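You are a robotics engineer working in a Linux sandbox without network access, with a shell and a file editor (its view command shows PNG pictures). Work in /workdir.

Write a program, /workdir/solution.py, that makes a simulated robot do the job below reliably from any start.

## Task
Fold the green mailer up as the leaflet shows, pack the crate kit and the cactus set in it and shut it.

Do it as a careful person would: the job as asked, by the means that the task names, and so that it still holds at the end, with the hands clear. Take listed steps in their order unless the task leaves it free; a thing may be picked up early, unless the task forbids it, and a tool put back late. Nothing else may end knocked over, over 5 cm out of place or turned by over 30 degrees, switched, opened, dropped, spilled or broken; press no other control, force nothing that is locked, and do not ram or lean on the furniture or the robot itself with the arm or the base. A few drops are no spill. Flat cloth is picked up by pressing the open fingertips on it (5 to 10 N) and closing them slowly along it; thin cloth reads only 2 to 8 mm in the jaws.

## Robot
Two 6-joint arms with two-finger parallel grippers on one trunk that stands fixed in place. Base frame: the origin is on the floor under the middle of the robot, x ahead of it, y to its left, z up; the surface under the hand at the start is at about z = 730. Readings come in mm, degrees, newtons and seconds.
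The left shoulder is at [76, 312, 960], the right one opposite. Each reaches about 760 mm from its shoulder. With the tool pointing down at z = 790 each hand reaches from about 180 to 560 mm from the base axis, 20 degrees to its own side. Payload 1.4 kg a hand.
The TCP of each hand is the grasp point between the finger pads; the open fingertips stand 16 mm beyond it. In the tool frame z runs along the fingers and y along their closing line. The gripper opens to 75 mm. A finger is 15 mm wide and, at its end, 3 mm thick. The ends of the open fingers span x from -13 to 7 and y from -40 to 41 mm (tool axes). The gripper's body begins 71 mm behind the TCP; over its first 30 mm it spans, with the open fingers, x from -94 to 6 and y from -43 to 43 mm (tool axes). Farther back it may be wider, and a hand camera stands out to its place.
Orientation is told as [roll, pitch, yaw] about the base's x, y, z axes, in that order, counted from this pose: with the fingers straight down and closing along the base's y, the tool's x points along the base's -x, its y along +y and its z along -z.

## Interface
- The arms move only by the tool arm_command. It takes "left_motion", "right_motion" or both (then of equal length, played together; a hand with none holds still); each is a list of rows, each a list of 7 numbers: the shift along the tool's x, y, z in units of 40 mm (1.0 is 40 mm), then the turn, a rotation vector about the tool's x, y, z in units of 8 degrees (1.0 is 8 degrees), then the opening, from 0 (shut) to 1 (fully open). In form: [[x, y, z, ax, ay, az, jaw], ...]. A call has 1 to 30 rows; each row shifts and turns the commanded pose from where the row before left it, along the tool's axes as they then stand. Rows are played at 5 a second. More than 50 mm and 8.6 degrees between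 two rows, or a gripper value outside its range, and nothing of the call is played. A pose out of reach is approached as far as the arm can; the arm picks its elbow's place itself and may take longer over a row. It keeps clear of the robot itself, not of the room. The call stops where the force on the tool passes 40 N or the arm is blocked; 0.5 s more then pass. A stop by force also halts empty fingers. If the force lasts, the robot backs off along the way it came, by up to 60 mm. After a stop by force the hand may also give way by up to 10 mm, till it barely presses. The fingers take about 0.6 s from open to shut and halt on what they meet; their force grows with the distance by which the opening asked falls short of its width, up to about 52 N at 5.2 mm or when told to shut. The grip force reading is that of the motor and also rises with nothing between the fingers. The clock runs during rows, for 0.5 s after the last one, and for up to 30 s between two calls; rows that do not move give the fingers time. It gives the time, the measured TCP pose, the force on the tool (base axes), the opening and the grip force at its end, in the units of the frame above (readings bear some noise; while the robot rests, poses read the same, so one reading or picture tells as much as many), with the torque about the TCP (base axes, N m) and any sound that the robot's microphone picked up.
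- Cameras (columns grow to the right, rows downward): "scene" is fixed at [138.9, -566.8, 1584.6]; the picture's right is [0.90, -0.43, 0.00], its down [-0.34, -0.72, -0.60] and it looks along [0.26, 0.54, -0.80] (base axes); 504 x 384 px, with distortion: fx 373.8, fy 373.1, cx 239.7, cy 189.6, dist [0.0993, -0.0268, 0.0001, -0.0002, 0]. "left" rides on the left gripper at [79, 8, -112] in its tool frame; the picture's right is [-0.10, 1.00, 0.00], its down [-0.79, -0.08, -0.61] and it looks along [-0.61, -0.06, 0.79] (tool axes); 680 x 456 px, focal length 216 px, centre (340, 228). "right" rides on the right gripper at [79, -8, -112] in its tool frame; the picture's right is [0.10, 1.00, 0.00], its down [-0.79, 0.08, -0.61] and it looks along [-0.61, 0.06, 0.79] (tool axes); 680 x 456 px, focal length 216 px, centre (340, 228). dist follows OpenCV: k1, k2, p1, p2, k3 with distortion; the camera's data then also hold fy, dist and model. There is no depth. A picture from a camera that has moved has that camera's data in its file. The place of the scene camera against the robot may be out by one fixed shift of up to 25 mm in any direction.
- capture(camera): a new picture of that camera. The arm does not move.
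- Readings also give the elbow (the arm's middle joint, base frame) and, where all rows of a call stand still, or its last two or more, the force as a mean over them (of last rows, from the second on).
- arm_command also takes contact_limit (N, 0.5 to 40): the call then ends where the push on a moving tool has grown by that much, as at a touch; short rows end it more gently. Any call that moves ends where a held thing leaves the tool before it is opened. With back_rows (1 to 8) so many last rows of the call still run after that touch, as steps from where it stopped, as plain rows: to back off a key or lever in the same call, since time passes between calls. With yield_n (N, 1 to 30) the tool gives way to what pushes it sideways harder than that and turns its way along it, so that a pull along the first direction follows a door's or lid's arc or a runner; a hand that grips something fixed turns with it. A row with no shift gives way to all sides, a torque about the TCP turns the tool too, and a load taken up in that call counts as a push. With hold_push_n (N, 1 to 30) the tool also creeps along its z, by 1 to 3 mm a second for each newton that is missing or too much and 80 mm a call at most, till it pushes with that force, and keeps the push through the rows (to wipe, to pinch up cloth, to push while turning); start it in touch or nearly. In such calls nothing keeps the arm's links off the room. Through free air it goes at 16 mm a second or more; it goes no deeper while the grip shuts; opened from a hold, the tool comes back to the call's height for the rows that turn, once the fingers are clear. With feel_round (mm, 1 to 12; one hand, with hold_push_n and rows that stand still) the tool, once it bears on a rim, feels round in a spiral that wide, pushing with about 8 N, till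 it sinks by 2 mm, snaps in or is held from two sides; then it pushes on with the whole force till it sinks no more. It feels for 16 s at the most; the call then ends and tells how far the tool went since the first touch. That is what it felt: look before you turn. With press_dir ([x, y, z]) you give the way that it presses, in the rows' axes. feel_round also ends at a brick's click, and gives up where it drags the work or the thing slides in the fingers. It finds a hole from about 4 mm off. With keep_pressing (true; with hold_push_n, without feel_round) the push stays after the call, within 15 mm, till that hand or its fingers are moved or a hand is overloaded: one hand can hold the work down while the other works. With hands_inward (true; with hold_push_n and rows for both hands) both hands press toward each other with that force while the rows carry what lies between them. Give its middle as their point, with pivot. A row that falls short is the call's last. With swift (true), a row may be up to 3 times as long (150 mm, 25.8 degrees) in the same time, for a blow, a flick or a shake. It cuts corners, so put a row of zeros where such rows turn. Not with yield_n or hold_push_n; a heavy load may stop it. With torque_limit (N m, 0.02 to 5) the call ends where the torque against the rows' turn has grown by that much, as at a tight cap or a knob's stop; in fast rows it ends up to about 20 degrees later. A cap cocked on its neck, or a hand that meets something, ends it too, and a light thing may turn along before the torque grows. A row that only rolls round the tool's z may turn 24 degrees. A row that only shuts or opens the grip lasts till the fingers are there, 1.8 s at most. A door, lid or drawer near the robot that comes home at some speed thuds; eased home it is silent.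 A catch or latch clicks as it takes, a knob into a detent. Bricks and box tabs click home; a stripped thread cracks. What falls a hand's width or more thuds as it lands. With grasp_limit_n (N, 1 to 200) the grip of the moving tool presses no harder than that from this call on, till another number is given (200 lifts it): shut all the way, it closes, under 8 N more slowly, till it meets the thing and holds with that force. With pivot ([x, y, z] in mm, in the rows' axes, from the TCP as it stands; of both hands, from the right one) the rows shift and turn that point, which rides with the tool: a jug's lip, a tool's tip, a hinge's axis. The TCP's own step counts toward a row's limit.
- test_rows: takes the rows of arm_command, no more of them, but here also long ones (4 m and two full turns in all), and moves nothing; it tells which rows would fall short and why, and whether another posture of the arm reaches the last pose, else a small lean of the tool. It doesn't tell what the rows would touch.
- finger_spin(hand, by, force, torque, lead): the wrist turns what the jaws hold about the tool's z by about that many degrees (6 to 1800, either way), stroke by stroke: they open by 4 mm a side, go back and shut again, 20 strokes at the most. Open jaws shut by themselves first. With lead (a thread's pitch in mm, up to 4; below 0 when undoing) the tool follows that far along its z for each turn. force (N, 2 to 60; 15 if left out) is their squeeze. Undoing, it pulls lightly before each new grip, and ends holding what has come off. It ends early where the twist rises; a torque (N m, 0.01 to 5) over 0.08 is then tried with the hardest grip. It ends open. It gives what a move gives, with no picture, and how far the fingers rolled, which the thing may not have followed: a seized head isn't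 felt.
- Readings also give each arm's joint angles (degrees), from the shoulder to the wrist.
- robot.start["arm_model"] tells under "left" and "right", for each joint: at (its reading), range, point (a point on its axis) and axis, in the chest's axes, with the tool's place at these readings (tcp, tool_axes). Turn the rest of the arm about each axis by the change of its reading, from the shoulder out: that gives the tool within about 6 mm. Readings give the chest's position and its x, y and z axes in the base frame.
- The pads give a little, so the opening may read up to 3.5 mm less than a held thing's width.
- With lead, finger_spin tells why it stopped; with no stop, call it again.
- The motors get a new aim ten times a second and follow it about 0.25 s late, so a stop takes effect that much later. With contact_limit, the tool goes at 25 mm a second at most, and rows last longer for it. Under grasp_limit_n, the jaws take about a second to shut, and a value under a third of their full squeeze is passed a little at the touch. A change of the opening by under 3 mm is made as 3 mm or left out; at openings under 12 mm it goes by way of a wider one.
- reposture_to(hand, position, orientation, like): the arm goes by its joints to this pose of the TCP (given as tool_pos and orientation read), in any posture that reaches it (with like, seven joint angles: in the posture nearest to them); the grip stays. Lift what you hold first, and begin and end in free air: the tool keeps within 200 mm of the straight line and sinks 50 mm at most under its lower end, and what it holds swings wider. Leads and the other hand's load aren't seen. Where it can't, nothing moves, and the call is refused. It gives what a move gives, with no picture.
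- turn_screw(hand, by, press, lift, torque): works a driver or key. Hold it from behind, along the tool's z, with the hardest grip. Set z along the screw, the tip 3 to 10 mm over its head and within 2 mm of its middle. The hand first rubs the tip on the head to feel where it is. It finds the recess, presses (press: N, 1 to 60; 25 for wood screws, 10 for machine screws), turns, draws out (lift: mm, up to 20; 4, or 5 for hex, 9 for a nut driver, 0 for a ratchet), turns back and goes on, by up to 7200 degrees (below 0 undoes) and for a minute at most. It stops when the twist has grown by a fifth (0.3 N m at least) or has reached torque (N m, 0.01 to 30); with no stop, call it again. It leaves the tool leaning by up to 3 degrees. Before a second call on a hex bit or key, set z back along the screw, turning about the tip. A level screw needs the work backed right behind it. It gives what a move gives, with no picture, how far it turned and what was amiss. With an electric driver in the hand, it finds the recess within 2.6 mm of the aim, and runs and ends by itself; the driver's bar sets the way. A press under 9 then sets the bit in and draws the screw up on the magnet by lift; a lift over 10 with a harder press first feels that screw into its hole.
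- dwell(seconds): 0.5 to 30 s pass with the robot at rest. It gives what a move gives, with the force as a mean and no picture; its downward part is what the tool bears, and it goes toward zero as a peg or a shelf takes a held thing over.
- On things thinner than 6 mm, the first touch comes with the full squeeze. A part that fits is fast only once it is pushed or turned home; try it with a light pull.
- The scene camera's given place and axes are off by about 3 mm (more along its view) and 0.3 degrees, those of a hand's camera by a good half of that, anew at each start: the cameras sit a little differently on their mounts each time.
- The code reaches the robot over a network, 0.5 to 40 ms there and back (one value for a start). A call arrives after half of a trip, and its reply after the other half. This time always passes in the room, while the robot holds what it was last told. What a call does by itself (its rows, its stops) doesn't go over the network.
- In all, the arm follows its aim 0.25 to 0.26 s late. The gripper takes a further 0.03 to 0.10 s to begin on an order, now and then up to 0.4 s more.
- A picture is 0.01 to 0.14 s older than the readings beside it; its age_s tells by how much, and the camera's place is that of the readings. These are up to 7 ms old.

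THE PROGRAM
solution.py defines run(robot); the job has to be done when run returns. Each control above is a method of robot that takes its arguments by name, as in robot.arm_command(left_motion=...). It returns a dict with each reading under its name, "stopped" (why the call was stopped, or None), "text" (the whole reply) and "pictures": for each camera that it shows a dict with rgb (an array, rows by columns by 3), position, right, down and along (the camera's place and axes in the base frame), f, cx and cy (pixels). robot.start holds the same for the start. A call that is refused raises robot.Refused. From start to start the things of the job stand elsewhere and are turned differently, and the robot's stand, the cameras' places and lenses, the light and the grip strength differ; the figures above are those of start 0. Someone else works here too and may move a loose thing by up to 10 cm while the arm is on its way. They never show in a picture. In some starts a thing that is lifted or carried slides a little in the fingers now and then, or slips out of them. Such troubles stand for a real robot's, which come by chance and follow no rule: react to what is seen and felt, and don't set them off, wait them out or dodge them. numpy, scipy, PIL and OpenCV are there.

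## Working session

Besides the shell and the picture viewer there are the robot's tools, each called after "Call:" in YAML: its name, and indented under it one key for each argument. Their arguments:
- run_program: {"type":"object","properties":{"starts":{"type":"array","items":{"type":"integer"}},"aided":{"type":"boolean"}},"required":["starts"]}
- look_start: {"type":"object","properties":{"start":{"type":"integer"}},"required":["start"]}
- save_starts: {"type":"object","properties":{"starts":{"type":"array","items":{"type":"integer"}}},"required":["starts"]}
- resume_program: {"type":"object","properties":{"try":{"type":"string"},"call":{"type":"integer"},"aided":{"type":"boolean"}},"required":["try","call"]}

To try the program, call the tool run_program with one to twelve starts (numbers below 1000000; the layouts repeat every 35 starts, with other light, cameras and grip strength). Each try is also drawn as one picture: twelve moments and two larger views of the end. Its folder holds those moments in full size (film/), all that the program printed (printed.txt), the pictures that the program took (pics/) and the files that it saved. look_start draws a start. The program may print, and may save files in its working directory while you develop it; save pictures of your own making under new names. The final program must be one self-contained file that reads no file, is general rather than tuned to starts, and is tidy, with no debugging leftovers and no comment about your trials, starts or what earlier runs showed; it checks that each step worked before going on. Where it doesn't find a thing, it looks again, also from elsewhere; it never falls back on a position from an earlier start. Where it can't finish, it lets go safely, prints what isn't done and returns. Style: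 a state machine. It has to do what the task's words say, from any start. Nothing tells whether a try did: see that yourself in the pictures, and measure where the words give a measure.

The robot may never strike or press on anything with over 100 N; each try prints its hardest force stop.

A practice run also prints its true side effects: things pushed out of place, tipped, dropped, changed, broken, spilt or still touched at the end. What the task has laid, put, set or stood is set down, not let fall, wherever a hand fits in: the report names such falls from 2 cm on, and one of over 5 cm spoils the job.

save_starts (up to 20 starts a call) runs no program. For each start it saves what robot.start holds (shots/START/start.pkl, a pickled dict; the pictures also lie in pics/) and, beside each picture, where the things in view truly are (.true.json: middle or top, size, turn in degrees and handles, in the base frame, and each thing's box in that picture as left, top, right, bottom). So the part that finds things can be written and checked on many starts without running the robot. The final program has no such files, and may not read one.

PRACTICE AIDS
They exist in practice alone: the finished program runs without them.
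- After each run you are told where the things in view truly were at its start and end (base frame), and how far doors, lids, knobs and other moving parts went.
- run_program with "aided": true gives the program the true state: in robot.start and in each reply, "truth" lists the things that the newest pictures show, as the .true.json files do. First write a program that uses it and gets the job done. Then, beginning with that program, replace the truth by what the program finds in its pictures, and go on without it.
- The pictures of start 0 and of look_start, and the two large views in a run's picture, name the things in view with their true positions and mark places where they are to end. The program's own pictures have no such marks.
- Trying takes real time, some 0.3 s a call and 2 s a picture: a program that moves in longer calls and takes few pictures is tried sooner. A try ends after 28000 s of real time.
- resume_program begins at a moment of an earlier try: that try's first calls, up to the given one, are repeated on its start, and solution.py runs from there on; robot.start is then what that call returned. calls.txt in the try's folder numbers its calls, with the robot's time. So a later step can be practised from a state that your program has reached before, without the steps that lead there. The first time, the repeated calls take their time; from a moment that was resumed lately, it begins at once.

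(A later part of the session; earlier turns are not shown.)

Call:
run_program:
  starts: [72,76,83,84,75,79,81,97]
  aided: true

```text
start 72: the program ran to its end; ended at 777 s after 328 calls; force stops 0; side effects: none; picture: runs/073_start72/film.png
truly, at the start (base frame, mm): green mailer middle [443.0, 26.0, 731.0], turned -115.0 degrees; crate kit middle [622.0, 243.0, 738.0], turned 77.0 degrees; green mailer inside top [446.0, 24.0, 733.0], turned -115.0 degrees; cactus set middle [684.0, -174.0, 738.0], turned -35.0 degrees; green mailer right inner wall middle [367.0, -133.0, 731.0], turned to -0.0 degrees (shut 90.0, open 0.0); green mailer right wall top middle [381.0, -105.0, 731.0], turned to -0.0 degrees (shut 90.0, open 0.0); green mailer right outer wall middle [395.0, -76.0, 731.0], turned to -0.0 degrees (shut 90.0, open 0.0); green mailer right front ear middle [331.0, -33.0, 731.0], turned to -0.0 degrees (shut 90.0, open 0.0); green mailer right back ear middle [468.0, -98.0, 731.0], turned to 0.0 degrees (shut 90.0, open 0.0); green mailer front wall middle [373.0, 59.0, 731.0], turned to 0.0 degrees (shut 90.0, open 0.0); green mailer right lid wing middle [541.0, -124.0, 731.0], turned to 0.0 degrees (shut 90.0, open 0.0); green mailer back wall middle [513.0, -7.0, 731.0], turned to -0.0 degrees (shut 90.0, open 0.0); green mailer lid middle [581.0, -40.0, 731.0], turned to -0.0 degrees (shut 90.0, open 0.0); green mailer left front ear middle [417.0, 150.0, 731.0], turned to -0.0 degrees (shut 90.0, open 0.0); green mailer left outer wall middle [491.0, 128.0, 731.0], turned to -0.0 degrees (shut 90.0, open 0.0); green mailer left back ear middle [555.0, 85.0, 731.0], turned to 0.0 degrees (shut 90.0, open 0.0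)
truly, at the end (base frame, mm): green mailer middle [425.0, -1.0, 731.0], turned -91.0 degrees; crate kit middle [622.0, 243.0, 738.0], turned 77.0 degrees; green mailer inside top [429.0, -1.0, 733.0], turned -91.0 degrees; cactus set middle [684.0, -174.0, 738.0], turned -35.0 degrees; glazed roof panel middle [218.0, -560.0, 738.0], turned 180.0 degrees; stair tread middle [371.0, -570.0, 772.0], turned -180.0 degrees; green mailer right inner wall middle [422.0, -177.0, 732.0], turned to 0.0 degrees (shut 90.0, open 0.0); stair tread middle [468.0, -570.0, 772.0], turned -180.0 degrees; green mailer left inner wall middle [429.0, 176.0, 732.0], turned to -0.0 degrees (shut 90.0, open 0.0); green mailer right wall top middle [422.0, -145.0, 732.0], turned to -0.0 degrees (shut 90.0, open 0.0); green mailer right front ear middle [367.0, -100.0, 758.0], turned to -0.8 degrees (shut 90.0, open 0.0); green mailer left wall top middle [428.0, 144.0, 732.0], turned to 0.0 degrees (shut 90.0, open 0.0); stair tread middle [371.0, -662.0, 772.0], turned -180.0 degrees; green mailer right outer wall middle [423.0, -113.0, 732.0], turned to 0.3 degrees (shut 90.0, open 0.0); green mailer left front ear middle [392.0, 81.0, 763.0], turned to 87.5 degrees (shut 90.0, open 0.0); green mailer left outer wall middle [428.0, 112.0, 732.0], turned to 0.0 degrees (shut 90.0, open 0.0)
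truly, parts that move: green mailer right inner wall turns from 90 (shut) to 0 (open) degrees: -0 at the start, -0 to 0.1 on the way, 0 at the end; green mailer right wall top turns from 90 (shut) to 0 (open) degrees: -0 at the start, -0.1 to 0.2 on the way, -0 at the end; green mailer right outer wall turns from 90 (shut) to 0 (open) degrees: -0 at the start, -0.1 to 1 on the way, 0.3 at the end; green mailer right front ear turns from 90 (shut) to 0 (open) degrees: -0 at the start, -15 to 0.1 on the way, -0.8 at the end; green mailer right back ear turns from 90 (shut) to 0 (open) degrees: 0 at the start, -6.7 to 168.1 on the way, 98.3 at the end; green mailer front wall turns from 90 (shut) to 0 (open) degrees: 0 at the start, 0 to 142 on the way, 75.3 at the end; green mailer right lid wing turns from 90 (shut) to 0 (open) degrees: 0 at the start, 0 to 17.7 on the way, 4.4 at the end; green mailer back wall turns from 90 (shut) to 0 (open) degrees: -0 at the start, -0.7 to 139.4 on the way, 77 at the end
Not done: fold the left front ear; fold the right front ear; roll the right side; roll the left side; pack the crate kit; pack the cactus set; fold the tuck; fold the right wing; fold the left wing; shut the lid (the card does not stay folded).

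start 76: the program ran to its end; ended at 438 s after 202 calls; force stops 0; side effects: order kit broken; picture: runs/073_start76/film.png
truly, at the start (base frame, mm): green mailer middle [443.0, -99.0, 731.0], turned -96.0 degrees; crate kit middle [440.0, 183.0, 738.0], turned -35.0 degrees; green mailer inside top [447.0, -99.0, 733.0], turned -96.0 degrees; cactus set middle [578.0, -343.0, 738.0], turned -81.0 degrees; green mailer left front ear middle [379.0, 10.0, 731.0], turned to -0.0 degrees (shut 90.0, open 0.0); green mailer front wall middle [367.0, -91.0, 731.0], turned to 0.0 degrees (shut 90.0, open 0.0); glazed roof panel middle [168.0, -660.0, 738.0], turned 180.0 degrees; stair tread middle [321.0, -670.0, 772.0], turned -180.0 degrees; green mailer left outer wall middle [455.0, 13.0, 731.0], turned to -0.0 degrees (shut 90.0, open 0.0); green mailer left wall top middle [459.0, 45.0, 731.0], turned to -0.0 degrees (shut 90.0, open 0.0); green mailer left inner wall middle [462.0, 76.0, 731.0], turned to -0.0 degrees (shut 90.0, open 0.0); stair tread middle [418.0, -670.0, 772.0], turned -180.0 degrees; green mailer right front ear middle [357.0, -191.0, 731.0], turned to -0.0 degrees (shut 90.0, open 0.0); green mailer left back ear middle [530.0, -7.0, 731.0], turned to 0.0 degrees (shut 90.0, open 0.0); stair tread middle [321.0, -762.0, 772.0], turned -180.0 degrees; green mailer back wall middle [521.0, -107.0, 731.0], turned to -0.0 degrees (shut 90.0, open 0.0)
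truly, at the end (base frame, mm): green mailer middle [303.0, -16.0, 765.0], turned -67.0 degrees; crate kit middle [534.0, 183.0, 738.0], turned -60.0 degrees; green mailer inside top [307.0, -14.0, 763.0], turned -67.0 degrees; cactus set middle [578.0, -343.0, 738.0], turned -81.0 degrees; green mailer right inner wall middle [372.0, -178.0, 765.0], turned to 0.3 degrees (shut 90.0, open 0.0); green mailer left inner wall middle [234.0, 146.0, 765.0], turned to -0.1 degrees (shut 90.0, open 0.0); green mailer right front ear middle [320.0, -118.0, 822.0], turned to -8.4 degrees (shut 90.0, open 0.0); green mailer right wall top middle [360.0, -149.0, 765.0], turned to 0.4 degrees (shut 90.0, open 0.0); green mailer left wall top middle [246.0, 117.0, 765.0], turned to 0.1 degrees (shut 90.0, open 0.0); green mailer right outer wall middle [347.0, -119.0, 765.0], turned to -0.0 degrees (shut 90.0, open 0.0); green mailer left front ear middle [241.0, 67.0, 822.0], turned to -8.4 degrees (shut 90.0, open 0.0); green mailer left outer wall middle [259.0, 88.0, 765.0], turned to 0.1 degrees (shut 90.0, open 0.0); stair tread middle [321.0, -670.0, 772.0], turned -180.0 degrees; green mailer left lid wing middle [396.0, 125.0, 732.0], turned to 0.2 degrees (shut 90.0, open 0.0); green mailer left back ear middle [322.0, 102.0, 732.0], turned to 0.3 degrees (shut 90.0, open 0.0); glazed roof panel middle [168.0, -660.0, 738.0], turned 180.0 degrees
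truly, parts that move: green mailer left front ear turns from 90 (shut) to 0 (open) degrees: -0 at the start, -20.9 to 0.3 on the way, -8.4 at the end; green mailer front wall turns from 90 (shut) to 0 (open) degrees: 0 at the start, 0 to 143.8 on the way, 78.8 at the end; green mailer left outer wall turns from 90 (shut) to 0 (open) degrees: -0 at the start, -0 to 1.8 on the way, 0.1 at the end; green mailer left wall top turns from 90 (shut) to 0 (open) degrees: -0 at the start, -0 to 0.3 on the way, 0.1 at the end; green mailer left inner wall turns from 90 (shut) to 0 (open) degrees: -0 at the start, -0.1 to -0 on the way, -0.1 at the end; green mailer right front ear turns from 90 (shut) to 0 (open) degrees: -0 at the start, -20.9 to 0.2 on the way, -8.4 at the end; green mailer left back ear turns from 90 (shut) to 0 (open) degrees: 0 at the start, 0 to 0.4 on the way, 0.3 at the end; green mailer back wall turns from 90 (shut) to 0 (open) degrees: -0 at the start, -0.9 to 87.2 on the way, 41.6 at the end
Not done: fold the back wall; fold the right back ear; fold the left back ear; fold the left front ear; fold the right front ear; roll the right side; roll the left side; pack the crate kit; pack the cactus set; fold the tuck; fold the right wing; fold the left wing; shut the lid (the mailer is not in sight).

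start 83: the program ran to its end; ended at 205 s after 111 calls; force stops 0; side effects: none; picture: runs/073_start83/film.png
truly, at the start (base frame, mm): green mailer middle [400.0, -78.0, 731.0], turned 134.0 degrees; crate kit middle [519.0, 83.0, 738.0], turned -59.0 degrees; green mailer inside top [397.0, -81.0, 733.0], turned 134.0 degrees; cactus set middle [518.0, -307.0, 738.0], turned 137.0 degrees; stair tread middle [221.0, -670.0, 772.0], turned -180.0 degrees; stair tread middle [318.0, -670.0, 772.0], turned -180.0 degrees; newel post middle [420.0, -642.0, 769.0], turned 180.0 degrees; glazed roof panel middle [68.0, -660.0, 738.0], turned 180.0 degrees; green mailer tuck flap middle [237.0, -235.0, 731.0], turned to -0.0 degrees (shut 90.0, open 0.0); pole sleeve middle [470.0, -642.0, 763.0], turned 180.0 degrees; stair tread middle [221.0, -762.0, 772.0], turned -180.0 degrees; green mailer left lid wing middle [354.0, -252.0, 731.0], turned to 0.0 degrees (shut 90.0, open 0.0); stair tread middle [318.0, -762.0, 772.0], turned -180.0 degrees; green mailer lid middle [289.0, -185.0, 731.0], turned to -0.0 degrees (shut 90.0, open 0.0); green mailer left back ear middle [415.0, -204.0, 731.0], turned to 0.0 degrees (shut 90.0, open 0.0)
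truly, at the end (base frame, mm): green mailer middle [407.0, 45.0, 732.0], turned 157.0 degrees; crate kit middle [558.0, 128.0, 738.0], turned -42.0 degrees; green mailer inside top [406.0, 42.0, 733.0], turned 157.0 degrees; cactus set middle [518.0, -307.0, 738.0], turned 137.0 degrees; green mailer tuck flap middle [318.0, -162.0, 732.0], turned to 0.0 degrees (shut 90.0, open 0.0); green mailer right front ear middle [345.0, 155.0, 732.0], turned to 0.2 degrees (shut 90.0, open 0.0); green mailer right inner wall middle [245.0, 115.0, 732.0], turned to 0.0 degrees (shut 90.0, open 0.0); green mailer right wall top middle [274.0, 102.0, 732.0], turned to -0.0 degrees (shut 90.0, open 0.0); green mailer lid middle [347.0, -96.0, 731.0], turned to 0.0 degrees (shut 90.0, open 0.0); green mailer left lid wing middle [432.0, -132.0, 732.0], turned to 0.3 degrees (shut 90.0, open 0.0); newel post middle [420.0, -642.0, 769.0], turned 180.0 degrees; green mailer right outer wall middle [304.0, 90.0, 732.0], turned to 0.0 degrees (shut 90.0, open 0.0); stair tread middle [318.0, -670.0, 772.0], turned -180.0 degrees; stair tread middle [221.0, -670.0, 772.0], turned -180.0 degrees; green mailer right lid wing middle [261.0, -59.0, 732.0], turned to 0.2 degrees (shut 90.0, open 0.0); green mailer front wall middle [438.0, 116.0, 732.0], turned to 0.4 degrees (shut 90.0, open 0.0)
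truly, parts that move: green mailer tuck flap turns from 90 (shut) to 0 (open) degrees: -0 at the start, -0 to -0 on the way, 0 at the end; green mailer left lid wing turns from 90 (shut) to 0 (open) degrees: 0 at the start, 0 to 0.3 on the way, 0.3 at the end; green mailer lid turns from 90 (shut) to 0 (open) degrees: -0 at the start, -0.1 to 0.1 on the way, 0 at the end; green mailer left back ear turns from 90 (shut) to 0 (open) degrees: 0 at the start, 0 to 0.7 on the way, 0.7 at the end; green mailer back wall turns from 90 (shut) to 0 (open) degrees: -0 at the start, -0 to 0.1 on the way, -0 at the end; green mailer right lid wing turns from 90 (shut) to 0 (open) degrees: 0 at the start, 0 to 0.2 on the way, 0.2 at the end; green mailer left outer wall turns from 90 (shut) to 0 (open) degrees: -0 at the start, -0 to 0.2 on the way, 0 at the end; green mailer left wall top turns from 90 (shut) to 0 (open) degrees: -0 at the start, -0 to 0.4 on the way, 0.4 at the end
Not done: slide the blank into place; fold the front wall; fold the back wall; fold the right back ear; fold the left back ear; fold the left front ear; fold the right front ear; roll the right side; roll the left side; pack the crate kit; pack the cactus set; fold the tuck; fold the right wing; fold the left wing; shut the lid (a move was cut short: row 27 (row 27: the arm would meet the robot's body; short by 5.0 mm and 0.0 degrees)).

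start 84: the program ran to its end; ended at 214 s after 113 calls; force stops 0; side effects: none; picture: runs/073_start84/film.png
truly, at the start (base frame, mm): green mailer middle [493.0, -40.0, 731.0], turned 68.0 degrees; crate kit middle [666.0, 205.0, 738.0], turned -74.0 degrees; green mailer inside top [489.0, -39.0, 733.0], turned 68.0 degrees; cactus set middle [659.0, -141.0, 738.0], turned 91.0 degrees; stair tread middle [371.0, -620.0, 772.0], turned -180.0 degrees; glazed roof panel middle [218.0, -610.0, 738.0], turned 180.0 degrees; stair tread middle [468.0, -620.0, 772.0], turned -180.0 degrees; stair tread middle [371.0, -712.0, 772.0], turned -180.0 degrees; stair tread middle [468.0, -712.0, 772.0], turned -180.0 degrees; newel post middle [570.0, -592.0, 769.0], turned 180.0 degrees; pole sleeve middle [620.0, -592.0, 763.0], turned 180.0 degrees; green mailer left inner wall middle [426.0, -203.0, 731.0], turned to -0.0 degrees (shut 90.0, open 0.0); tiled stair base middle [620.0, -725.0, 839.0], turned 180.0 degrees; green mailer left wall top middle [438.0, -174.0, 731.0], turned to -0.0 degrees (shut 90.0, open 0.0)
truly, at the end (base frame, mm): green mailer middle [435.0, 6.0, 732.0], turned 5.0 degrees; crate kit middle [666.0, 205.0, 738.0], turned -74.0 degrees; green mailer inside top [435.0, 10.0, 733.0], turned 5.0 degrees; cactus set middle [659.0, -141.0, 738.0], turned 91.0 degrees; glazed roof panel middle [218.0, -610.0, 738.0], turned 180.0 degrees; green mailer tuck flap middle [417.0, 230.0, 732.0], turned to -0.0 degrees (shut 90.0, open 0.0); stair tread middle [371.0, -620.0, 772.0], turned -180.0 degrees; green mailer left lid wing middle [330.0, 151.0, 732.0], turned to 0.0 degrees (shut 90.0, open 0.0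); green mailer left front ear middle [340.0, -78.0, 732.0], turned to 0.4 degrees (shut 90.0, open 0.0); green mailer lid middle [423.0, 159.0, 732.0], turned to 0.0 degrees (shut 90.0, open 0.0); stair tread middle [468.0, -620.0, 772.0], turned -180.0 degrees; green mailer left back ear middle [328.0, 73.0, 732.0], turned to 0.4 degrees (shut 90.0, open 0.0); green mailer front wall middle [441.0, -71.0, 732.0], turned to 0.3 degrees (shut 90.0, open 0.0); stair tread middle [371.0, -712.0, 772.0], turned -180.0 degrees; newel post middle [570.0, -592.0, 769.0], turned 180.0 degrees; green mailer left inner wall middle [259.0, -9.0, 729.0], turned to -1.1 degrees (shut 90.0, open 0.0)
truly, parts that move: green mailer left inner wall turns from 90 (shut) to 0 (open) degrees: -0 at the start, -1.6 to 0.4 on the way, -1.1 at the end; green mailer left wall top turns from 90 (shut) to 0 (open) degrees: -0 at the start, -1.6 to 0.1 on the way, -1.1 at the end; green mailer left outer wall turns from 90 (shut) to 0 (open) degrees: -0 at the start, -1 to 0.3 on the way, -1 at the end; green mailer left back ear turns from 90 (shut) to 0 (open) degrees: 0 at the start, 0 to 0.5 on the way, 0.4 at the end; green mailer right lid wing turns from 90 (shut) to 0 (open) degrees: 0 at the start, 0 to 0.1 on the way, 0.1 at the end; green mailer left lid wing turns from 90 (shut) to 0 (open) degrees: 0 at the start, 0 to 0 on the way, 0 at the end; green mailer left front ear turns from 90 (shut) to 0 (open) degrees: -0 at the start, -0 to 0.4 on the way, 0.4 at the end; green mailer tuck flap turns from 90 (shut) to 0 (open) degrees: -0 at the start, -0 to -0 on the way, -0 at the end
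Not done: slide the blank into place; fold the front wall; fold the back wall; fold the right back ear; fold the left back ear; fold the left front ear; fold the right front ear; roll the right side; roll the left side; pack the crate kit; pack the cactus set; fold the tuck; fold the right wing; fold the left wing; shut the lid (a move was cut short: row 8 (row 8: the arm would meet the robot's body; short by 6.0 mm and 0.0 degrees)).

start 75: the program ran to its end; ended at 663 s after 301 calls; force stops 0; side effects: none; picture: runs/073_start75/film.png
truly, at the start (base frame, mm): green mailer middle [412.0, -54.0, 731.0], turned -120.0 degrees; crate kit middle [555.0, 184.0, 738.0], turned -76.0 degrees; green mailer inside top [415.0, -56.0, 733.0], turned -120.0 degrees; cactus set middle [547.0, -283.0, 738.0], turned 68.0 degrees; stair tread middle [271.0, -670.0, 772.0], turned -180.0 degrees; stair tread middle [368.0, -670.0, 772.0], turned -180.0 degrees; glazed roof panel middle [118.0, -660.0, 738.0], turned 180.0 degrees; stair tread middle [271.0, -762.0, 772.0], turned -180.0 degrees; stair tread middle [368.0, -762.0, 772.0], turned -180.0 degrees; green mailer right inner wall middle [323.0, -206.0, 731.0], turned to -0.0 degrees (shut 90.0, open 0.0); green mailer right wall top middle [339.0, -179.0, 731.0], turned to -0.0 degrees (shut 90.0, open 0.0); green mailer right outer wall middle [355.0, -151.0, 731.0], turned to -0.0 degrees (shut 90.0, open 0.0); green mailer right back ear middle [426.0, -180.0, 731.0], turned to 0.0 degrees (shut 90.0, open 0.0)
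truly, at the end (base frame, mm): green mailer middle [388.0, -10.0, 731.0], turned -92.0 degrees; crate kit middle [565.0, 207.0, 738.0], turned -70.0 degrees; green mailer inside top [392.0, -10.0, 733.0], turned -92.0 degrees; cactus set middle [547.0, -283.0, 738.0], turned 68.0 degrees; green mailer left inner wall middle [394.0, 166.0, 732.0], turned to -0.0 degrees (shut 90.0, open 0.0); green mailer right inner wall middle [383.0, -186.0, 732.0], turned to 0.0 degrees (shut 90.0, open 0.0); green mailer left wall top middle [393.0, 135.0, 732.0], turned to 0.0 degrees (shut 90.0, open 0.0); green mailer right wall top middle [384.0, -155.0, 732.0], turned to 0.1 degrees (shut 90.0, open 0.0); green mailer left front ear middle [338.0, 92.0, 759.0], turned to -0.5 degrees (shut 90.0, open 0.0); green mailer right front ear middle [332.0, -110.0, 759.0], turned to -0.5 degrees (shut 90.0, open 0.0); stair tread middle [271.0, -670.0, 772.0], turned -180.0 degrees; green mailer left outer wall middle [392.0, 102.0, 732.0], turned to 0.0 degrees (shut 90.0, open 0.0); green mailer right lid wing middle [446.0, -105.0, 836.0], turned to 4.8 degrees (shut 90.0, open 0.0); green mailer left lid wing middle [454.0, 81.0, 835.0], turned to -1.2 degrees (shut 90.0, open 0.0); stair tread middle [368.0, -670.0, 772.0], turned -180.0 degrees; green mailer right outer wall middle [385.0, -123.0, 732.0], turned to 0.1 degrees (shut 90.0, open 0.0)
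truly, parts that move: green mailer right inner wall turns from 90 (shut) to 0 (open) degrees: -0 at the start, -0 to 0.1 on the way, 0 at the end; green mailer right wall top turns from 90 (shut) to 0 (open) degrees: -0 at the start, -0.1 to 0.1 on the way, 0.1 at the end; green mailer right outer wall turns from 90 (shut) to 0 (open) degrees: -0 at the start, -1.3 to 0.8 on the way, 0.1 at the end; green mailer right back ear turns from 90 (shut) to 0 (open) degrees: 0 at the start, -6.7 to 137 on the way, 75.9 at the end; green mailer right front ear turns from 90 (shut) to 0 (open) degrees: -0 at the start, -13.4 to 0.1 on the way, -0.5 at the end; green mailer right lid wing turns from 90 (shut) to 0 (open) degrees: 0 at the start, 0 to 17.6 on the way, 4.8 at the end; green mailer left front ear turns from 90 (shut) to 0 (open) degrees: -0 at the start, -13.4 to -0 on the way, -0.5 at the end; green mailer back wall turns from 90 (shut) to 0 (open) degrees: -0 at the start, -1 to 139.4 on the way, 81.9 at the end
Not done: fold the right back ear; fold the left back ear; fold the left front ear; fold the right front ear; roll the right side; roll the left side; pack the crate kit; pack the cactus set; fold the tuck; fold the right wing; fold the left wing; shut the lid (the card does not stay folded).

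start 79: the program ran to its end; ended at 901 s after 381 calls; force stops 1, the hardest at 40 N; side effects: none; picture: runs/073_start79/film.png
truly, at the start (base frame, mm): green mailer middle [449.0, -135.0, 731.0], turned -58.0 degrees; crate kit middle [593.0, 117.0, 738.0], turned -174.0 degrees; green mailer inside top [453.0, -132.0, 733.0], turned -58.0 degrees; cactus set middle [641.0, -234.0, 738.0], turned -157.0 degrees; green mailer right front ear middle [438.0, -260.0, 731.0], turned to -0.0 degrees (shut 90.0, open 0.0); green mailer front wall middle [384.0, -175.0, 731.0], turned to 0.0 degrees (shut 90.0, open 0.0); green mailer left front ear middle [332.0, -89.0, 731.0], turned to -0.0 degrees (shut 90.0, open 0.0); green mailer right outer wall middle [509.0, -230.0, 731.0], turned to -0.0 degrees (shut 90.0, open 0.0); green mailer right wall top middle [526.0, -258.0, 731.0], turned to -0.0 degrees (shut 90.0, open 0.0); green mailer right inner wall middle [542.0, -285.0, 731.0], turned to -0.0 degrees (shut 90.0, open 0.0); green mailer left outer wall middle [390.0, -39.0, 731.0], turned to -0.0 degrees (shut 90.0, open 0.0); green mailer right back ear middle [567.0, -180.0, 731.0], turned to 0.0 degrees (shut 90.0, open 0.0); green mailer back wall middle [515.0, -94.0, 731.0], turned to -0.0 degrees (shut 90.0, open 0.0); green mailer left wall top middle [373.0, -11.0, 731.0], turned to -0.0 degrees (shut 90.0, open 0.0); green mailer left inner wall middle [357.0, 15.0, 731.0], turned to -0.0 degrees (shut 90.0, open 0.0); green mailer left back ear middle [461.0, -9.0, 731.0], turned to 0.0 degrees (shut 90.0, open 0.0)
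truly, at the end (base frame, mm): green mailer middle [424.0, 13.0, 731.0], turned -87.0 degrees; crate kit middle [633.0, 180.0, 738.0], turned -139.0 degrees; green mailer inside top [428.0, 13.0, 733.0], turned -87.0 degrees; cactus set middle [641.0, -234.0, 738.0], turned -157.0 degrees; green mailer left inner wall middle [414.0, 189.0, 732.0], turned to 0.5 degrees (shut 90.0, open 0.0); green mailer left wall top middle [416.0, 157.0, 732.0], turned to 0.6 degrees (shut 90.0, open 0.0); stair tread middle [321.0, -670.0, 772.0], turned -180.0 degrees; green mailer left front ear middle [380.0, 91.0, 765.0], turned to 87.4 degrees (shut 90.0, open 0.0); green mailer left outer wall middle [417.0, 125.0, 732.0], turned to 0.2 degrees (shut 90.0, open 0.0); green mailer left lid wing middle [482.0, 109.0, 835.0], turned to -0.8 degrees (shut 90.0, open 0.0); glazed roof panel middle [168.0, -660.0, 738.0], turned 180.0 degrees; green mailer right front ear middle [389.0, -69.0, 765.0], turned to 89.4 degrees (shut 90.0, open 0.0); green mailer right wall top middle [428.0, -67.0, 791.0], turned to 70.8 degrees (shut 90.0, open 0.0); stair tread middle [418.0, -670.0, 772.0], turned -180.0 degrees; green mailer right outer wall middle [428.0, -70.0, 761.0], turned to 89.9 degrees (shut 90.0, open 0.0); green mailer right lid wing middle [490.0, -77.0, 835.0], turned to 4.0 degrees (shut 90.0, open 0.0)
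truly, parts that move: green mailer right front ear turns from 90 (shut) to 0 (open) degrees: -0 at the start, -13.8 to 145.3 on the way, 89.4 at the end; green mailer front wall turns from 90 (shut) to 0 (open) degrees: 0 at the start, 0 to 141.4 on the way, 68.3 at the end; green mailer left front ear turns from 90 (shut) to 0 (open) degrees: -0 at the start, -13.8 to 148.1 on the way, 87.4 at the end; green mailer right outer wall turns from 90 (shut) to 0 (open) degrees: -0 at the start, -0 to 90.3 on the way, 89.9 at the end; green mailer right wall top turns from 90 (shut) to 0 (open) degrees: -0 at the start, -0 to 83.7 on the way, 70.8 at the end; green mailer right inner wall turns from 90 (shut) to 0 (open) degrees: -0 at the start, -0 to 117 on the way, 108.1 at the end; green mailer left outer wall turns from 90 (shut) to 0 (open) degrees: -0 at the start, -0 to 2.9 on the way, 0.2 at the end; green mailer right back ear turns from 90 (shut) to 0 (open) degrees: 0 at the start, -6 to 152.8 on the way, 89.5 at the end
Not done: roll the right side; roll the left side; pack the crate kit; pack the cactus set; fold the tuck; fold the right wing; fold the left wing; shut the lid (the right tab is not in its slot).

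start 81: the program ran to its end; ended at 399 s after 223 calls; force stops 0; side effects: none; picture: runs/073_start81/film.png
truly, at the start (base frame, mm): green mailer middle [293.0, 33.0, 731.0], turned -122.0 degrees; crate kit middle [509.0, 171.0, 738.0], turned 69.0 degrees; green mailer inside top [297.0, 31.0, 733.0], turned -122.0 degrees; cactus set middle [426.0, -194.0, 738.0], turned 145.0 degrees; green mailer right back ear middle [305.0, -93.0, 731.0], turned to 0.0 degrees (shut 90.0, open 0.0); green mailer right lid wing middle [375.0, -127.0, 731.0], turned to 0.0 degrees (shut 90.0, open 0.0); green mailer right wall top middle [218.0, -91.0, 731.0], turned to -0.0 degrees (shut 90.0, open 0.0); green mailer right outer wall middle [234.0, -63.0, 731.0], turned to -0.0 degrees (shut 90.0, open 0.0); green mailer right inner wall middle [201.0, -118.0, 731.0], turned to -0.0 degrees (shut 90.0, open 0.0); green mailer back wall middle [360.0, -8.0, 731.0], turned to -0.0 degrees (shut 90.0, open 0.0); green mailer lid middle [424.0, -48.0, 731.0], turned to -0.0 degrees (shut 90.0, open 0.0); green mailer right front ear middle [176.0, -14.0, 731.0], turned to -0.0 degrees (shut 90.0, open 0.0); green mailer tuck flap middle [486.0, -85.0, 731.0], turned to -0.0 degrees (shut 90.0, open 0.0); green mailer front wall middle [228.0, 73.0, 731.0], turned to 0.0 degrees (shut 90.0, open 0.0); green mailer left lid wing middle [473.0, 32.0, 731.0], turned to 0.0 degrees (shut 90.0, open 0.0); green mailer left back ear middle [411.0, 79.0, 731.0], turned to 0.0 degrees (shut 90.0, open 0.0)
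truly, at the end (base frame, mm): green mailer middle [327.0, -12.0, 732.0], turned -90.0 degrees; crate kit middle [413.0, 202.0, 738.0], turned 92.0 degrees; green mailer inside top [331.0, -12.0, 733.0], turned -90.0 degrees; cactus set middle [535.0, -194.0, 738.0], turned 146.0 degrees; stair tread middle [318.0, -570.0, 772.0], turned -180.0 degrees; stair tread middle [221.0, -570.0, 772.0], turned -180.0 degrees; newel post middle [420.0, -542.0, 769.0], turned 180.0 degrees; green mailer right inner wall middle [328.0, -188.0, 732.0], turned to 0.0 degrees (shut 90.0, open 0.0); green mailer left inner wall middle [326.0, 164.0, 732.0], turned to 0.0 degrees (shut 90.0, open 0.0); green mailer right wall top middle [328.0, -157.0, 732.0], turned to 0.0 degrees (shut 90.0, open 0.0); green mailer left wall top middle [327.0, 133.0, 732.0], turned to 0.1 degrees (shut 90.0, open 0.0); glazed roof panel middle [68.0, -560.0, 738.0], turned 180.0 degrees; green mailer right outer wall middle [328.0, -124.0, 732.0], turned to 0.0 degrees (shut 90.0, open 0.0); stair tread middle [318.0, -662.0, 772.0], turned -180.0 degrees; green mailer right front ear middle [252.0, -113.0, 732.0], turned to 0.0 degrees (shut 90.0, open 0.0); stair tread middle [221.0, -662.0, 772.0], turned -180.0 degrees
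truly, parts that move: green mailer right back ear turns from 90 (shut) to 0 (open) degrees: 0 at the start, 0 to 0.2 on the way, 0.2 at the end; green mailer right lid wing turns from 90 (shut) to 0 (open) degrees: 0 at the start, 0 to 0.1 on the way, 0.1 at the end; green mailer right wall top turns from 90 (shut) to 0 (open) degrees: -0 at the start, -0 to -0 on the way, 0 at the end; green mailer right outer wall turns from 90 (shut) to 0 (open) degrees: -0 at the start, -0 to 0.3 on the way, 0 at the end; green mailer right inner wall turns from 90 (shut) to 0 (open) degrees: -0 at the start, -0 to -0 on the way, 0 at the end; green mailer back wall turns from 90 (shut) to 0 (open) degrees: -0 at the start, -0 to 0.1 on the way, -0 at the end; green mailer lid turns from 90 (shut) to 0 (open) degrees: -0 at the start, -0 to 0.1 on the way, -0 at the end; green mailer right front ear turns from 90 (shut) to 0 (open) degrees: -0 at the start, -0 to 0.2 on the way, 0 at the end
Not done: fold the front wall; fold the back wall; fold the right back ear; fold the left back ear; fold the left front ear; fold the right front ear; roll the right side; roll the left side; pack the crate kit; pack the cactus set; fold the tuck; fold the right wing; fold the left wing; shut the lid (a move was cut short: row 4 (row 4: the arm would meet the robot's body; short by 12.0 mm and 2.0 degrees)).

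start 97: the program ran to its end; ended at 909 s after 396 calls; force stops 0; side effects: none; picture: runs/073_start97/film.png
truly, at the start (base frame, mm): green mailer middle [484.0, -73.0, 731.0], turned -99.0 degrees; crate kit middle [679.0, 102.0, 738.0], turned -72.0 degrees; green mailer inside top [488.0, -74.0, 733.0], turned -99.0 degrees; cactus set middle [666.0, -272.0, 738.0], turned 115.0 degrees; green mailer right front ear middle [393.0, -161.0, 731.0], turned to -0.0 degrees (shut 90.0, open 0.0); green mailer right inner wall middle [456.0, -247.0, 731.0], turned to -0.0 degrees (shut 90.0, open 0.0); green mailer right wall top middle [461.0, -216.0, 731.0], turned to -0.0 degrees (shut 90.0, open 0.0); green mailer right outer wall middle [466.0, -184.0, 731.0], turned to -0.0 degrees (shut 90.0, open 0.0); green mailer front wall middle [408.0, -61.0, 731.0], turned to 0.0 degrees (shut 90.0, open 0.0); green mailer right back ear middle [543.0, -185.0, 731.0], turned to 0.0 degrees (shut 90.0, open 0.0); green mailer back wall middle [561.0, -86.0, 731.0], turned to -0.0 degrees (shut 90.0, open 0.0); green mailer left front ear middle [425.0, 39.0, 731.0], turned to -0.0 degrees (shut 90.0, open 0.0); green mailer right lid wing middle [620.0, -190.0, 731.0], turned to 0.0 degrees (shut 90.0, open 0.0); green mailer left outer wall middle [502.0, 38.0, 731.0], turned to -0.0 degrees (shut 90.0, open 0.0); green mailer lid middle [635.0, -98.0, 731.0], turned to -0.0 degrees (shut 90.0, open 0.0); green mailer left back ear middle [575.0, 14.0, 731.0], turned to 0.0 degrees (shut 90.0, open 0.0)
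truly, at the end (base frame, mm): green mailer middle [409.0, 4.0, 731.0], turned -88.0 degrees; crate kit middle [689.0, 115.0, 738.0], turned -59.0 degrees; green mailer inside top [413.0, 4.0, 733.0], turned -88.0 degrees; cactus set middle [666.0, -272.0, 738.0], turned 115.0 degrees; green mailer right inner wall middle [414.0, -172.0, 732.0], turned to -0.0 degrees (shut 90.0, open 0.0); green mailer left inner wall middle [404.0, 180.0, 732.0], turned to -0.0 degrees (shut 90.0, open 0.0); green mailer right wall top middle [413.0, -141.0, 732.0], turned to -0.0 degrees (shut 90.0, open 0.0); green mailer right front ear middle [359.0, -99.0, 759.0], turned to -0.7 degrees (shut 90.0, open 0.0); green mailer left wall top middle [405.0, 149.0, 732.0], turned to 0.1 degrees (shut 90.0, open 0.0); green mailer right outer wall middle [412.0, -109.0, 732.0], turned to 0.6 degrees (shut 90.0, open 0.0); glazed roof panel middle [218.0, -660.0, 738.0], turned 180.0 degrees; stair tread middle [371.0, -670.0, 772.0], turned -180.0 degrees; green mailer left outer wall middle [406.0, 116.0, 732.0], turned to 0.1 degrees (shut 90.0, open 0.0); green mailer left front ear middle [375.0, 84.0, 761.0], turned to 87.0 degrees (shut 90.0, open 0.0); green mailer right lid wing middle [483.0, -87.0, 834.0], turned to 3.8 degrees (shut 90.0, open 0.0); green mailer left lid wing middle [479.0, 99.0, 833.0], turned to -0.9 degrees (shut 90.0, open 0.0)
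truly, parts that move: green mailer right front ear turns from 90 (shut) to 0 (open) degrees: -0 at the start, -11.8 to 0.3 on the way, -0.7 at the end; green mailer right inner wall turns from 90 (shut) to 0 (open) degrees: -0 at the start, -0 to -0 on the way, -0 at the end; green mailer right wall top turns from 90 (shut) to 0 (open) degrees: -0 at the start, -0 to 0.1 on the way, -0 at the end; green mailer right outer wall turns from 90 (shut) to 0 (open) degrees: -0 at the start, -0.1 to 1.7 on the way, 0.6 at the end; green mailer front wall turns from 90 (shut) to 0 (open) degrees: 0 at the start, 0 to 140.4 on the way, 82.8 at the end; green mailer right back ear turns from 90 (shut) to 0 (open) degrees: 0 at the start, -6.4 to 152.4 on the way, 90.9 at the end; green mailer back wall turns from 90 (shut) to 0 (open) degrees: -0 at the start, -0.9 to 139 on the way, 74.6 at the end; green mailer left front ear turns from 90 (shut) to 0 (open) degrees: -0 at the start, -11.8 to 146 on the way, 87 at the end
Not done: fold the left front ear; fold the right front ear; roll the right side; roll the left side; pack the crate kit; pack the cactus set; fold the tuck; fold the right wing; fold the left wing; shut the lid (the card does not stay folded).
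```

```bash
cd /workdir && for s in 72 97 75; do echo == $s; grep -E "^CK|MISHAP|GAVE|EXC" runs/073_start$s/log.txt | cut -c1-110; done
```

```text
== 72
CK s0 find the blank call 0 t 0 21:12 cpu 0
CK s1 clear the way call 42 t 65 21:14 cpu 6
CK s2 slide the blank into place call 48 t 78 21:15 cpu 7
CK s3 fold the front wall call 120 t 289 21:21 cpu 21
CK s4 fold the back wall call 141 t 353 21:23 cpu 23
CK s5 fold the right back ear call 169 t 442 21:27 cpu 26
CK s6 fold the left back ear call 190 t 495 21:29 cpu 28
CK s7 fold the left front ear call 211 t 547 21:32 cpu 29
CK r249 RETRY the card does not stay folded call 249 t 618 21:35 cpu 32
CK r276 RETRY the card does not stay folded call 276 t 672 21:37 cpu 34
CK r302 RETRY the card does not stay folded call 302 t 724 21:39 cpu 37
CK r328 RETRY the card does not stay folded call 328 t 777 21:41 cpu 39
GAVE UP
== 97
CK s0 find the blank call 0 t 0 21:12 cpu 0
CK s1 clear the way call 42 t 65 21:15 cpu 6
CK s2 slide the blank into place call 51 t 85 21:15 cpu 8
MISHAP the blank does not slide into place ['<lambda>', 'bring']
CK r148 RETRY the blank does not slide into place call 148 t 334 21:22 cpu 27
CK s3 fold the front wall call 157 t 351 21:22 cpu 28
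CK r177 RETRY the card does not stay folded call 177 t 410 21:24 cpu 30
CK s4 fold the back wall call 199 t 476 21:27 cpu 31
CK s5 fold the right back ear call 227 t 565 21:31 cpu 34
CK s6 fold the left back ear call 248 t 617 21:33 cpu 36
CK s7 fold the left front ear call 269 t 670 21:35 cpu 38
CK r293 RETRY the card does not stay folded call 293 t 722 21:37 cpu 40
CK r318 RETRY the card does not stay folded call 318 t 773 21:39 cpu 42
CK r356 RETRY the card does not stay folded call 356 t 834 21:41 cpu 46
CK r396 RETRY the card does not stay folded call 396 t 908 21:43 cpu 49
GAVE UP
== 75
CK s0 find the blank call 0 t 0 21:13 cpu 0
CK s1 clear the way call 42 t 65 21:15 cpu 6
CK s2 slide the blank into place call 48 t 79 21:15 cpu 7
MISHAP the blank does not slide into place ['<lambda>', 'bring']
CK r146 RETRY the blank does not slide into place call 146 t 312 21:22 cpu 26
CK s3 fold the front wall call 155 t 328 21:22 cpu 28
MISHAP the front wall does not lift ['fold_front', 'peel_front']
CK r172 RETRY the front wall does not lift call 172 t 356 21:23 cpu 28
CK s4 fold the back wall call 197 t 422 21:26 cpu 31
CK s5 fold the right back ear call 227 t 513 21:29 cpu 34
CK r250 RETRY the card does not stay folded call 250 t 555 21:31 cpu 36
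CK r271 RETRY the card does not stay folded call 271 t 595 21:33 cpu 38
CK r286 RETRY the card does not stay folded call 286 t 629 21:34 cpu 40
CK r301 RETRY the card does not stay folded call 301 t 663 21:36 cpu 43
GAVE UP
```

```bash
cd /workdir && sed -n '/^CK s2/,/^CK s3/p' runs/073_start97/log.txt | cut -c1-130 | head -40
```

```text
CK s2 slide the blank into place call 51 t 85 21:15 cpu 8
55 moved 1.00 [ 432.5  -25.4 -100.2]  ::  |441,-19,-99
58 moved 1.00 [402.6   3.6 -99.8]  ::  |411,10,-98
61 moved 0.99 [400.    3.5 -99.8]  ::  |411,10,-98
64 moved 0.99 [ 401.     2.3 -100. ]  ::  |411,10,-98
67 moved 1.00 [400.3   3.2 -99.8]  ::  |411,10,-98
70 moved 1.00 [400.    3.5 -99.8]  ::  |411,10,-98
73 moved 1.00 [400.1   3.7 -99.9]  ::  |411,10,-98
76 moved 1.00 [400.5   3.3 -99.9]  ::  |411,10,-98
79 moved 0.99 [399.9   3.3 -99.9]  ::  |411,10,-98
82 moved 0.99 [400.2   3.3 -99.8]  ::  |411,10,-98
85 moved 1.00 [399.8   3.6 -99.8]  ::  |411,10,-98
88 moved 0.99 [400.    3.9 -99.8]  ::  |411,10,-98
91 moved 0.99 [400.2   3.4 -99.9]  ::  |411,10,-98
94 moved 1.00 [400.    3.5 -99.8]  ::  |411,10,-98
97 moved 0.99 [400.1   3.3 -99.8]  ::  |411,10,-98
100 moved 0.99 [400.2   3.4 -99.8]  ::  |411,10,-98
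103 moved 1.00 [400.4   3.5 -99.9]  ::  |411,10,-98
106 moved 0.99 [400.2   3.6 -99.8]  ::  |411,10,-98
109 moved 0.99 [400.    3.5 -99.9]  ::  |411,10,-98
112 moved 0.99 [400.2   3.7 -99.8]  ::  |411,10,-98
115 moved 0.99 [399.9   3.7 -99.8]  ::  |411,10,-98
118 moved 1.00 [400.1   3.4 -99.8]  ::  |411,10,-98
121 moved 1.00 [400.    3.5 -99.8]  ::  |411,10,-98
124 moved 0.99 [400.2   3.6 -99.8]  ::  |411,10,-98
127 moved 1.00 [400.3   3.3 -99.9]  ::  |411,10,-98
130 moved 0.99 [400.    3.5 -99.8]  ::  |411,10,-98
133 moved 0.99 [399.8   3.5 -99.8]  ::  |411,10,-98
136 moved 1.00 [400.2   3.4 -99.8]  ::  |411,10,-98
139 moved 0.99 [400.1   3.8 -99.8]  ::  |411,10,-98
142 moved 1.00 [400.    3.5 -99.8]  ::  |411,10,-98
MISHAP the blank does not slide into place ['<lambda>', 'bring']
CK r148 RETRY the blank does not slide into place call 148 t 334 21:22 cpu 27
151 seen lrs 0.93 [400.8   2.1 -99.9]  ::  |411,10,-98
154 moved 1.00 [417.9  -7.5 -89.4]  ::  |430,-1,-88
157 moved 1.00 [404.5  -1.9 -89. ]  ::  |414,3,-88
CK s3 fold the front wall call 157 t 351 21:22 cpu 28
```

```bash
cd /workdir && sed -n '/^CK s7/,$p' runs/073_start72/log.txt | cut -c1-200 | head -24
```

```text
CK s7 fold the left front ear call 211 t 547 21:32 cpu 29
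213 seen r 0.93 [383.1  -9.6 -89.7] F~81 Rw~0 :: B=82 Lbe=92 |389,-6,-89
216 took r:(15,-53,28) e(-0,1,-0) F(-0,1,0) g2 ::  |389,-6,-89
225 seen lrs 0.70 [402.9   0.9 -89.8] Rw~0 ::  |408,5,-89
228 took r:(39,-51,29) e(-1,0,-0) F(-1,0,0) g2 :: B=79 |410,4,-90
231 seen l 0.92 [405.1   0.9 -90.1] B~78 ::  |410,4,-90
241 144 l:(57,-29,17) e(1,-3,-2) F(-0,1,-0) g0 :: Lfe=145 |411,2,-91
249 seen lrs 0.93 [407.4  -0.6 -91.2] F~79 B~78 Lfe~-2 :: Lfe=87 |411,2,-91
CK r249 RETRY the card does not stay folded call 249 t 618 21:35 cpu 32
253 took r:(37,-51,31) e(-2,1,1) F(-1,-0,0) g2 ::  |417,2,-91
256 seen l 0.92 [411.1  -1.7 -91.2] B~78 Lfe~-2 ::  |416,2,-91
268 144 l:(58,-30,16) e(1,-3,-3) F(0,1,-1) g0 :: Lfe=144 |416,2,-91
276 seen lrs 0.92 [412.   -1.4 -91.5] F~78 B~77 Lfe~-2 :: Lfe=87 |415,1,-91
CK r276 RETRY the card does not stay folded call 276 t 672 21:37 cpu 34
278 took r:(38,-51,31) e(-0,1,0) F(1,-1,-0) g2 :: F=78 |421,1,-91
281 seen l 0.93 [415.3  -2.8 -91.6] B~77 Lfe~-2 ::  |421,1,-91
294 144 l:(59,-29,17) e(3,-2,-2) F(-0,2,-0) g0 :: Lfe=143 |421,1,-91
302 seen lrs 0.92 [416.8  -2.  -91.7] F~76 B~77 Lfe~-1 :: Lfe=87 |421,1,-91
CK r302 RETRY the card does not stay folded call 302 t 724 21:39 cpu 37
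304 took r:(39,-52,30) e(0,1,-0) F(-1,0,0) g2 :: F=75 B=77 |426,0,-91
307 seen l 0.93 [420.   -4.4 -92. ] B~76 Lfe~-1 ::  |425,-1,-92
320 144 l:(58,-32,15) e(2,-3,-4) F(1,2,-2) g0 :: Lfe=146 |425,-1,-92
328 seen lrs 0.93 [421.6  -3.6 -91.7] F~74 B~76 Lfe~-1 :: Lfe=88 |425,-1,-91
CK r328 RETRY the card does not stay folded call 328 t 777 21:41 cpu 39
```

```bash
cd /workdir && for s in 72 75 79; do echo == $s; sed -n '/^CK s2/,/^CK s3/p' runs/073_start$s/log.txt | cut -c1-100 | awk 'NR<9 || NR%6==0'; done; cat tmp/v.py tmp/lib.py; python3 tmp/v.py 073_start72/ob_249.pkl
```

```text
== 72
CK s2 slide the blank into place call 48 t 78 21:15 cpu 7
52 moved 1.00 [ 415.1   27.1 -115.1]  ::  |419,30,-115
57 moved 0.99 [ 422.9   13.3 -105.8]  ::  |430,16,-106
60 moved 0.99 [ 422.8   11.8 -105.5]  ::  |430,15,-105
63 moved 1.00 [ 422.5   11.3 -105.3]  ::  |430,14,-105
66 moved 1.00 [ 422.3   10.9 -105.2]  ::  |430,14,-105
69 moved 0.99 [ 423.2    9.5 -105.3]  ::  |430,14,-105
72 moved 1.00 [ 422.1    9.9 -105. ]  ::  |430,13,-105
84 moved 0.99 [ 422.9    9.  -105.1]  ::  |430,13,-105
102 moved 1.00 [ 421.6    9.9 -104.9]  ::  |430,13,-105
120 moved 1.00 [404.    0.3 -91.9]  ::  |410,2,-92
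== 75
CK s2 slide the blank into place call 48 t 79 21:15 cpu 7
52 moved 0.98 [ 408.5   21.7 -119.9]  ::  |409,10,-122
56 moved 1.00 [417.4 -17.5 -93.8]  ::  |419,-27,-95
59 moved 1.00 [406.6   2.8 -93.3]  ::  |406,-8,-95
62 moved 1.00 [404.1   1.2 -93.4]  ::  |406,-8,-95
65 moved 0.99 [404.1   1.3 -93.4]  ::  |406,-8,-95
68 moved 1.00 [403.9   1.1 -93.4]  ::  |406,-8,-95
71 moved 1.00 [404.    1.  -93.4]  ::  |406,-8,-95
83 moved 1.00 [404.5   0.4 -93.5]  ::  |406,-8,-95
101 moved 1.00 [403.9   1.3 -93.4]  ::  |406,-8,-95
119 moved 1.00 [405.   -0.2 -93.6]  ::  |406,-8,-95
137 moved 1.00 [404.8   0.7 -93.5]  ::  |406,-8,-95
155 moved 1.00 [401.5   2.5 -90.2]  ::  |402,-8,-92
== 79
CK s2 slide the blank into place call 48 t 78 21:15 cpu 8
52 moved 0.98 [415.5 -62.2 -62. ]  ::  |430,-60,-62
55 moved 1.00 [406.  -31.5 -64.2]  ::  |419,-29,-64
60 moved 1.00 [433.7  -1.1 -84.9]  ::  |449,2,-84
63 moved 0.99 [409.9  -3.9 -84.6]  ::  |422,0,-84
66 moved 1.00 [417.2   3.  -88.7]  ::  |432,5,-88
69 moved 0.99 [406.7  -1.4 -88.9]  ::  |419,3,-88
CK s3 fold the front wall call 69 t 139 21:17 cpu 11
exec(open('/workdir/tmp/lib.py').read())
ims=[]
for p in sys.argv[1:]:
    vs,m,t=ob(p);m.angle.update(t);m.fit(vs,(),10)
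    for v in vs:
        im=draw(v,m,3,2);uv=v.project(m.at(0,0,40))*2
        if v.name!='scene': uv=np.array(im.shape[1::-1])-uv
        k=int(2*v.f[0]*190/np.linalg.norm(v.p-m.at(0,0,40)));ims.append(cv2.getRectSubPix(im,(2*k,2*k),tuple(map(float,uv))))
mont(ims,min(3,len(ims)),size=(500,500))
import sys,types,glob
exec(open('/workdir/solution.py').read().split('@guard')[0])
exec(open('/workdir/src/dry_dev.py').read())
class Fake:
    start={};Refused=Exception
def start(n):
    st=pickle.load(open(f'/workdir/shots/{n}/start.pkl','rb'));arms={s:Arm(st,s) for s in HANDS};tr={}
    for f in glob.glob(f'/workdir/shots/{n}/**/*.true.json',recursive=True):
        d=json.load(open(f));d=d['things'] if isinstance(d,dict) else d
        tr.update({t['name']:t for t in d})
    return st,arms,{k:View(k,p,arms) for k,p in st['pictures'].items()},tr
def ob(path):
    reg();vs,place,angle,t=pickle.load(open(glob.glob('/workdir/runs/'+path)[0],'rb'));out=[]
    for d in vs:
        v=View.__new__(View);v.nudge=np.zeros(6);v.__dict__.update(d);f=v.rgb.astype(np.float32)
        v.green=cv2.GaussianBlur((f[...,1]-f[...,0])/(f.sum(-1)+20),(0,0),0.7);v.mix=f[...,1]-.85*f[...,0];out.append(v)
    return out,Mailer(place,angle),t
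def draw(v,m=None,reach=3,sc=1):
    im=(255*(v.rgb[...,::-1]/255.)**.7).astype(np.uint8);im[v.free<.5,0]=160
    im=cv2.resize(im,None,fx=sc,fy=sc)
    if m is not None:
        o,P,off,n=m.matches(v,reach)
        for p,e in zip(v.project(P),off): cv2.circle(im,tuple(int(round(x)) for x in (p+.5)*sc-.5),1,(0,255,255) if abs(e)<1.5 else (0,0,255),-1)
    return im if v.name=='scene' else im[::-1,::-1].copy()
def mont(ims,c,name='a',size=None):
    h,w=size or ims[0].shape[:2];ims=[cv2.resize(i,(w,h),interpolation=cv2.INTER_AREA) for i in ims]
    while len(ims)%c: ims.append(ims[0]*0)
    cv2.imwrite(f'/workdir/tmp/{name}.png',np.vstack([np.hstack(ims[k:k+c]) for k in range(0,len(ims),c)]))

def job(n=0,place=(405,-10,-90)):
    f=Fake();f.start=start(n)[0];j=Job(f);j.box.place=vec(*place);return j
def rch(h,spot,R):
    w=h.to(vec(*spot),R);return round(h.arm.reach(w.tip,w.R))
```

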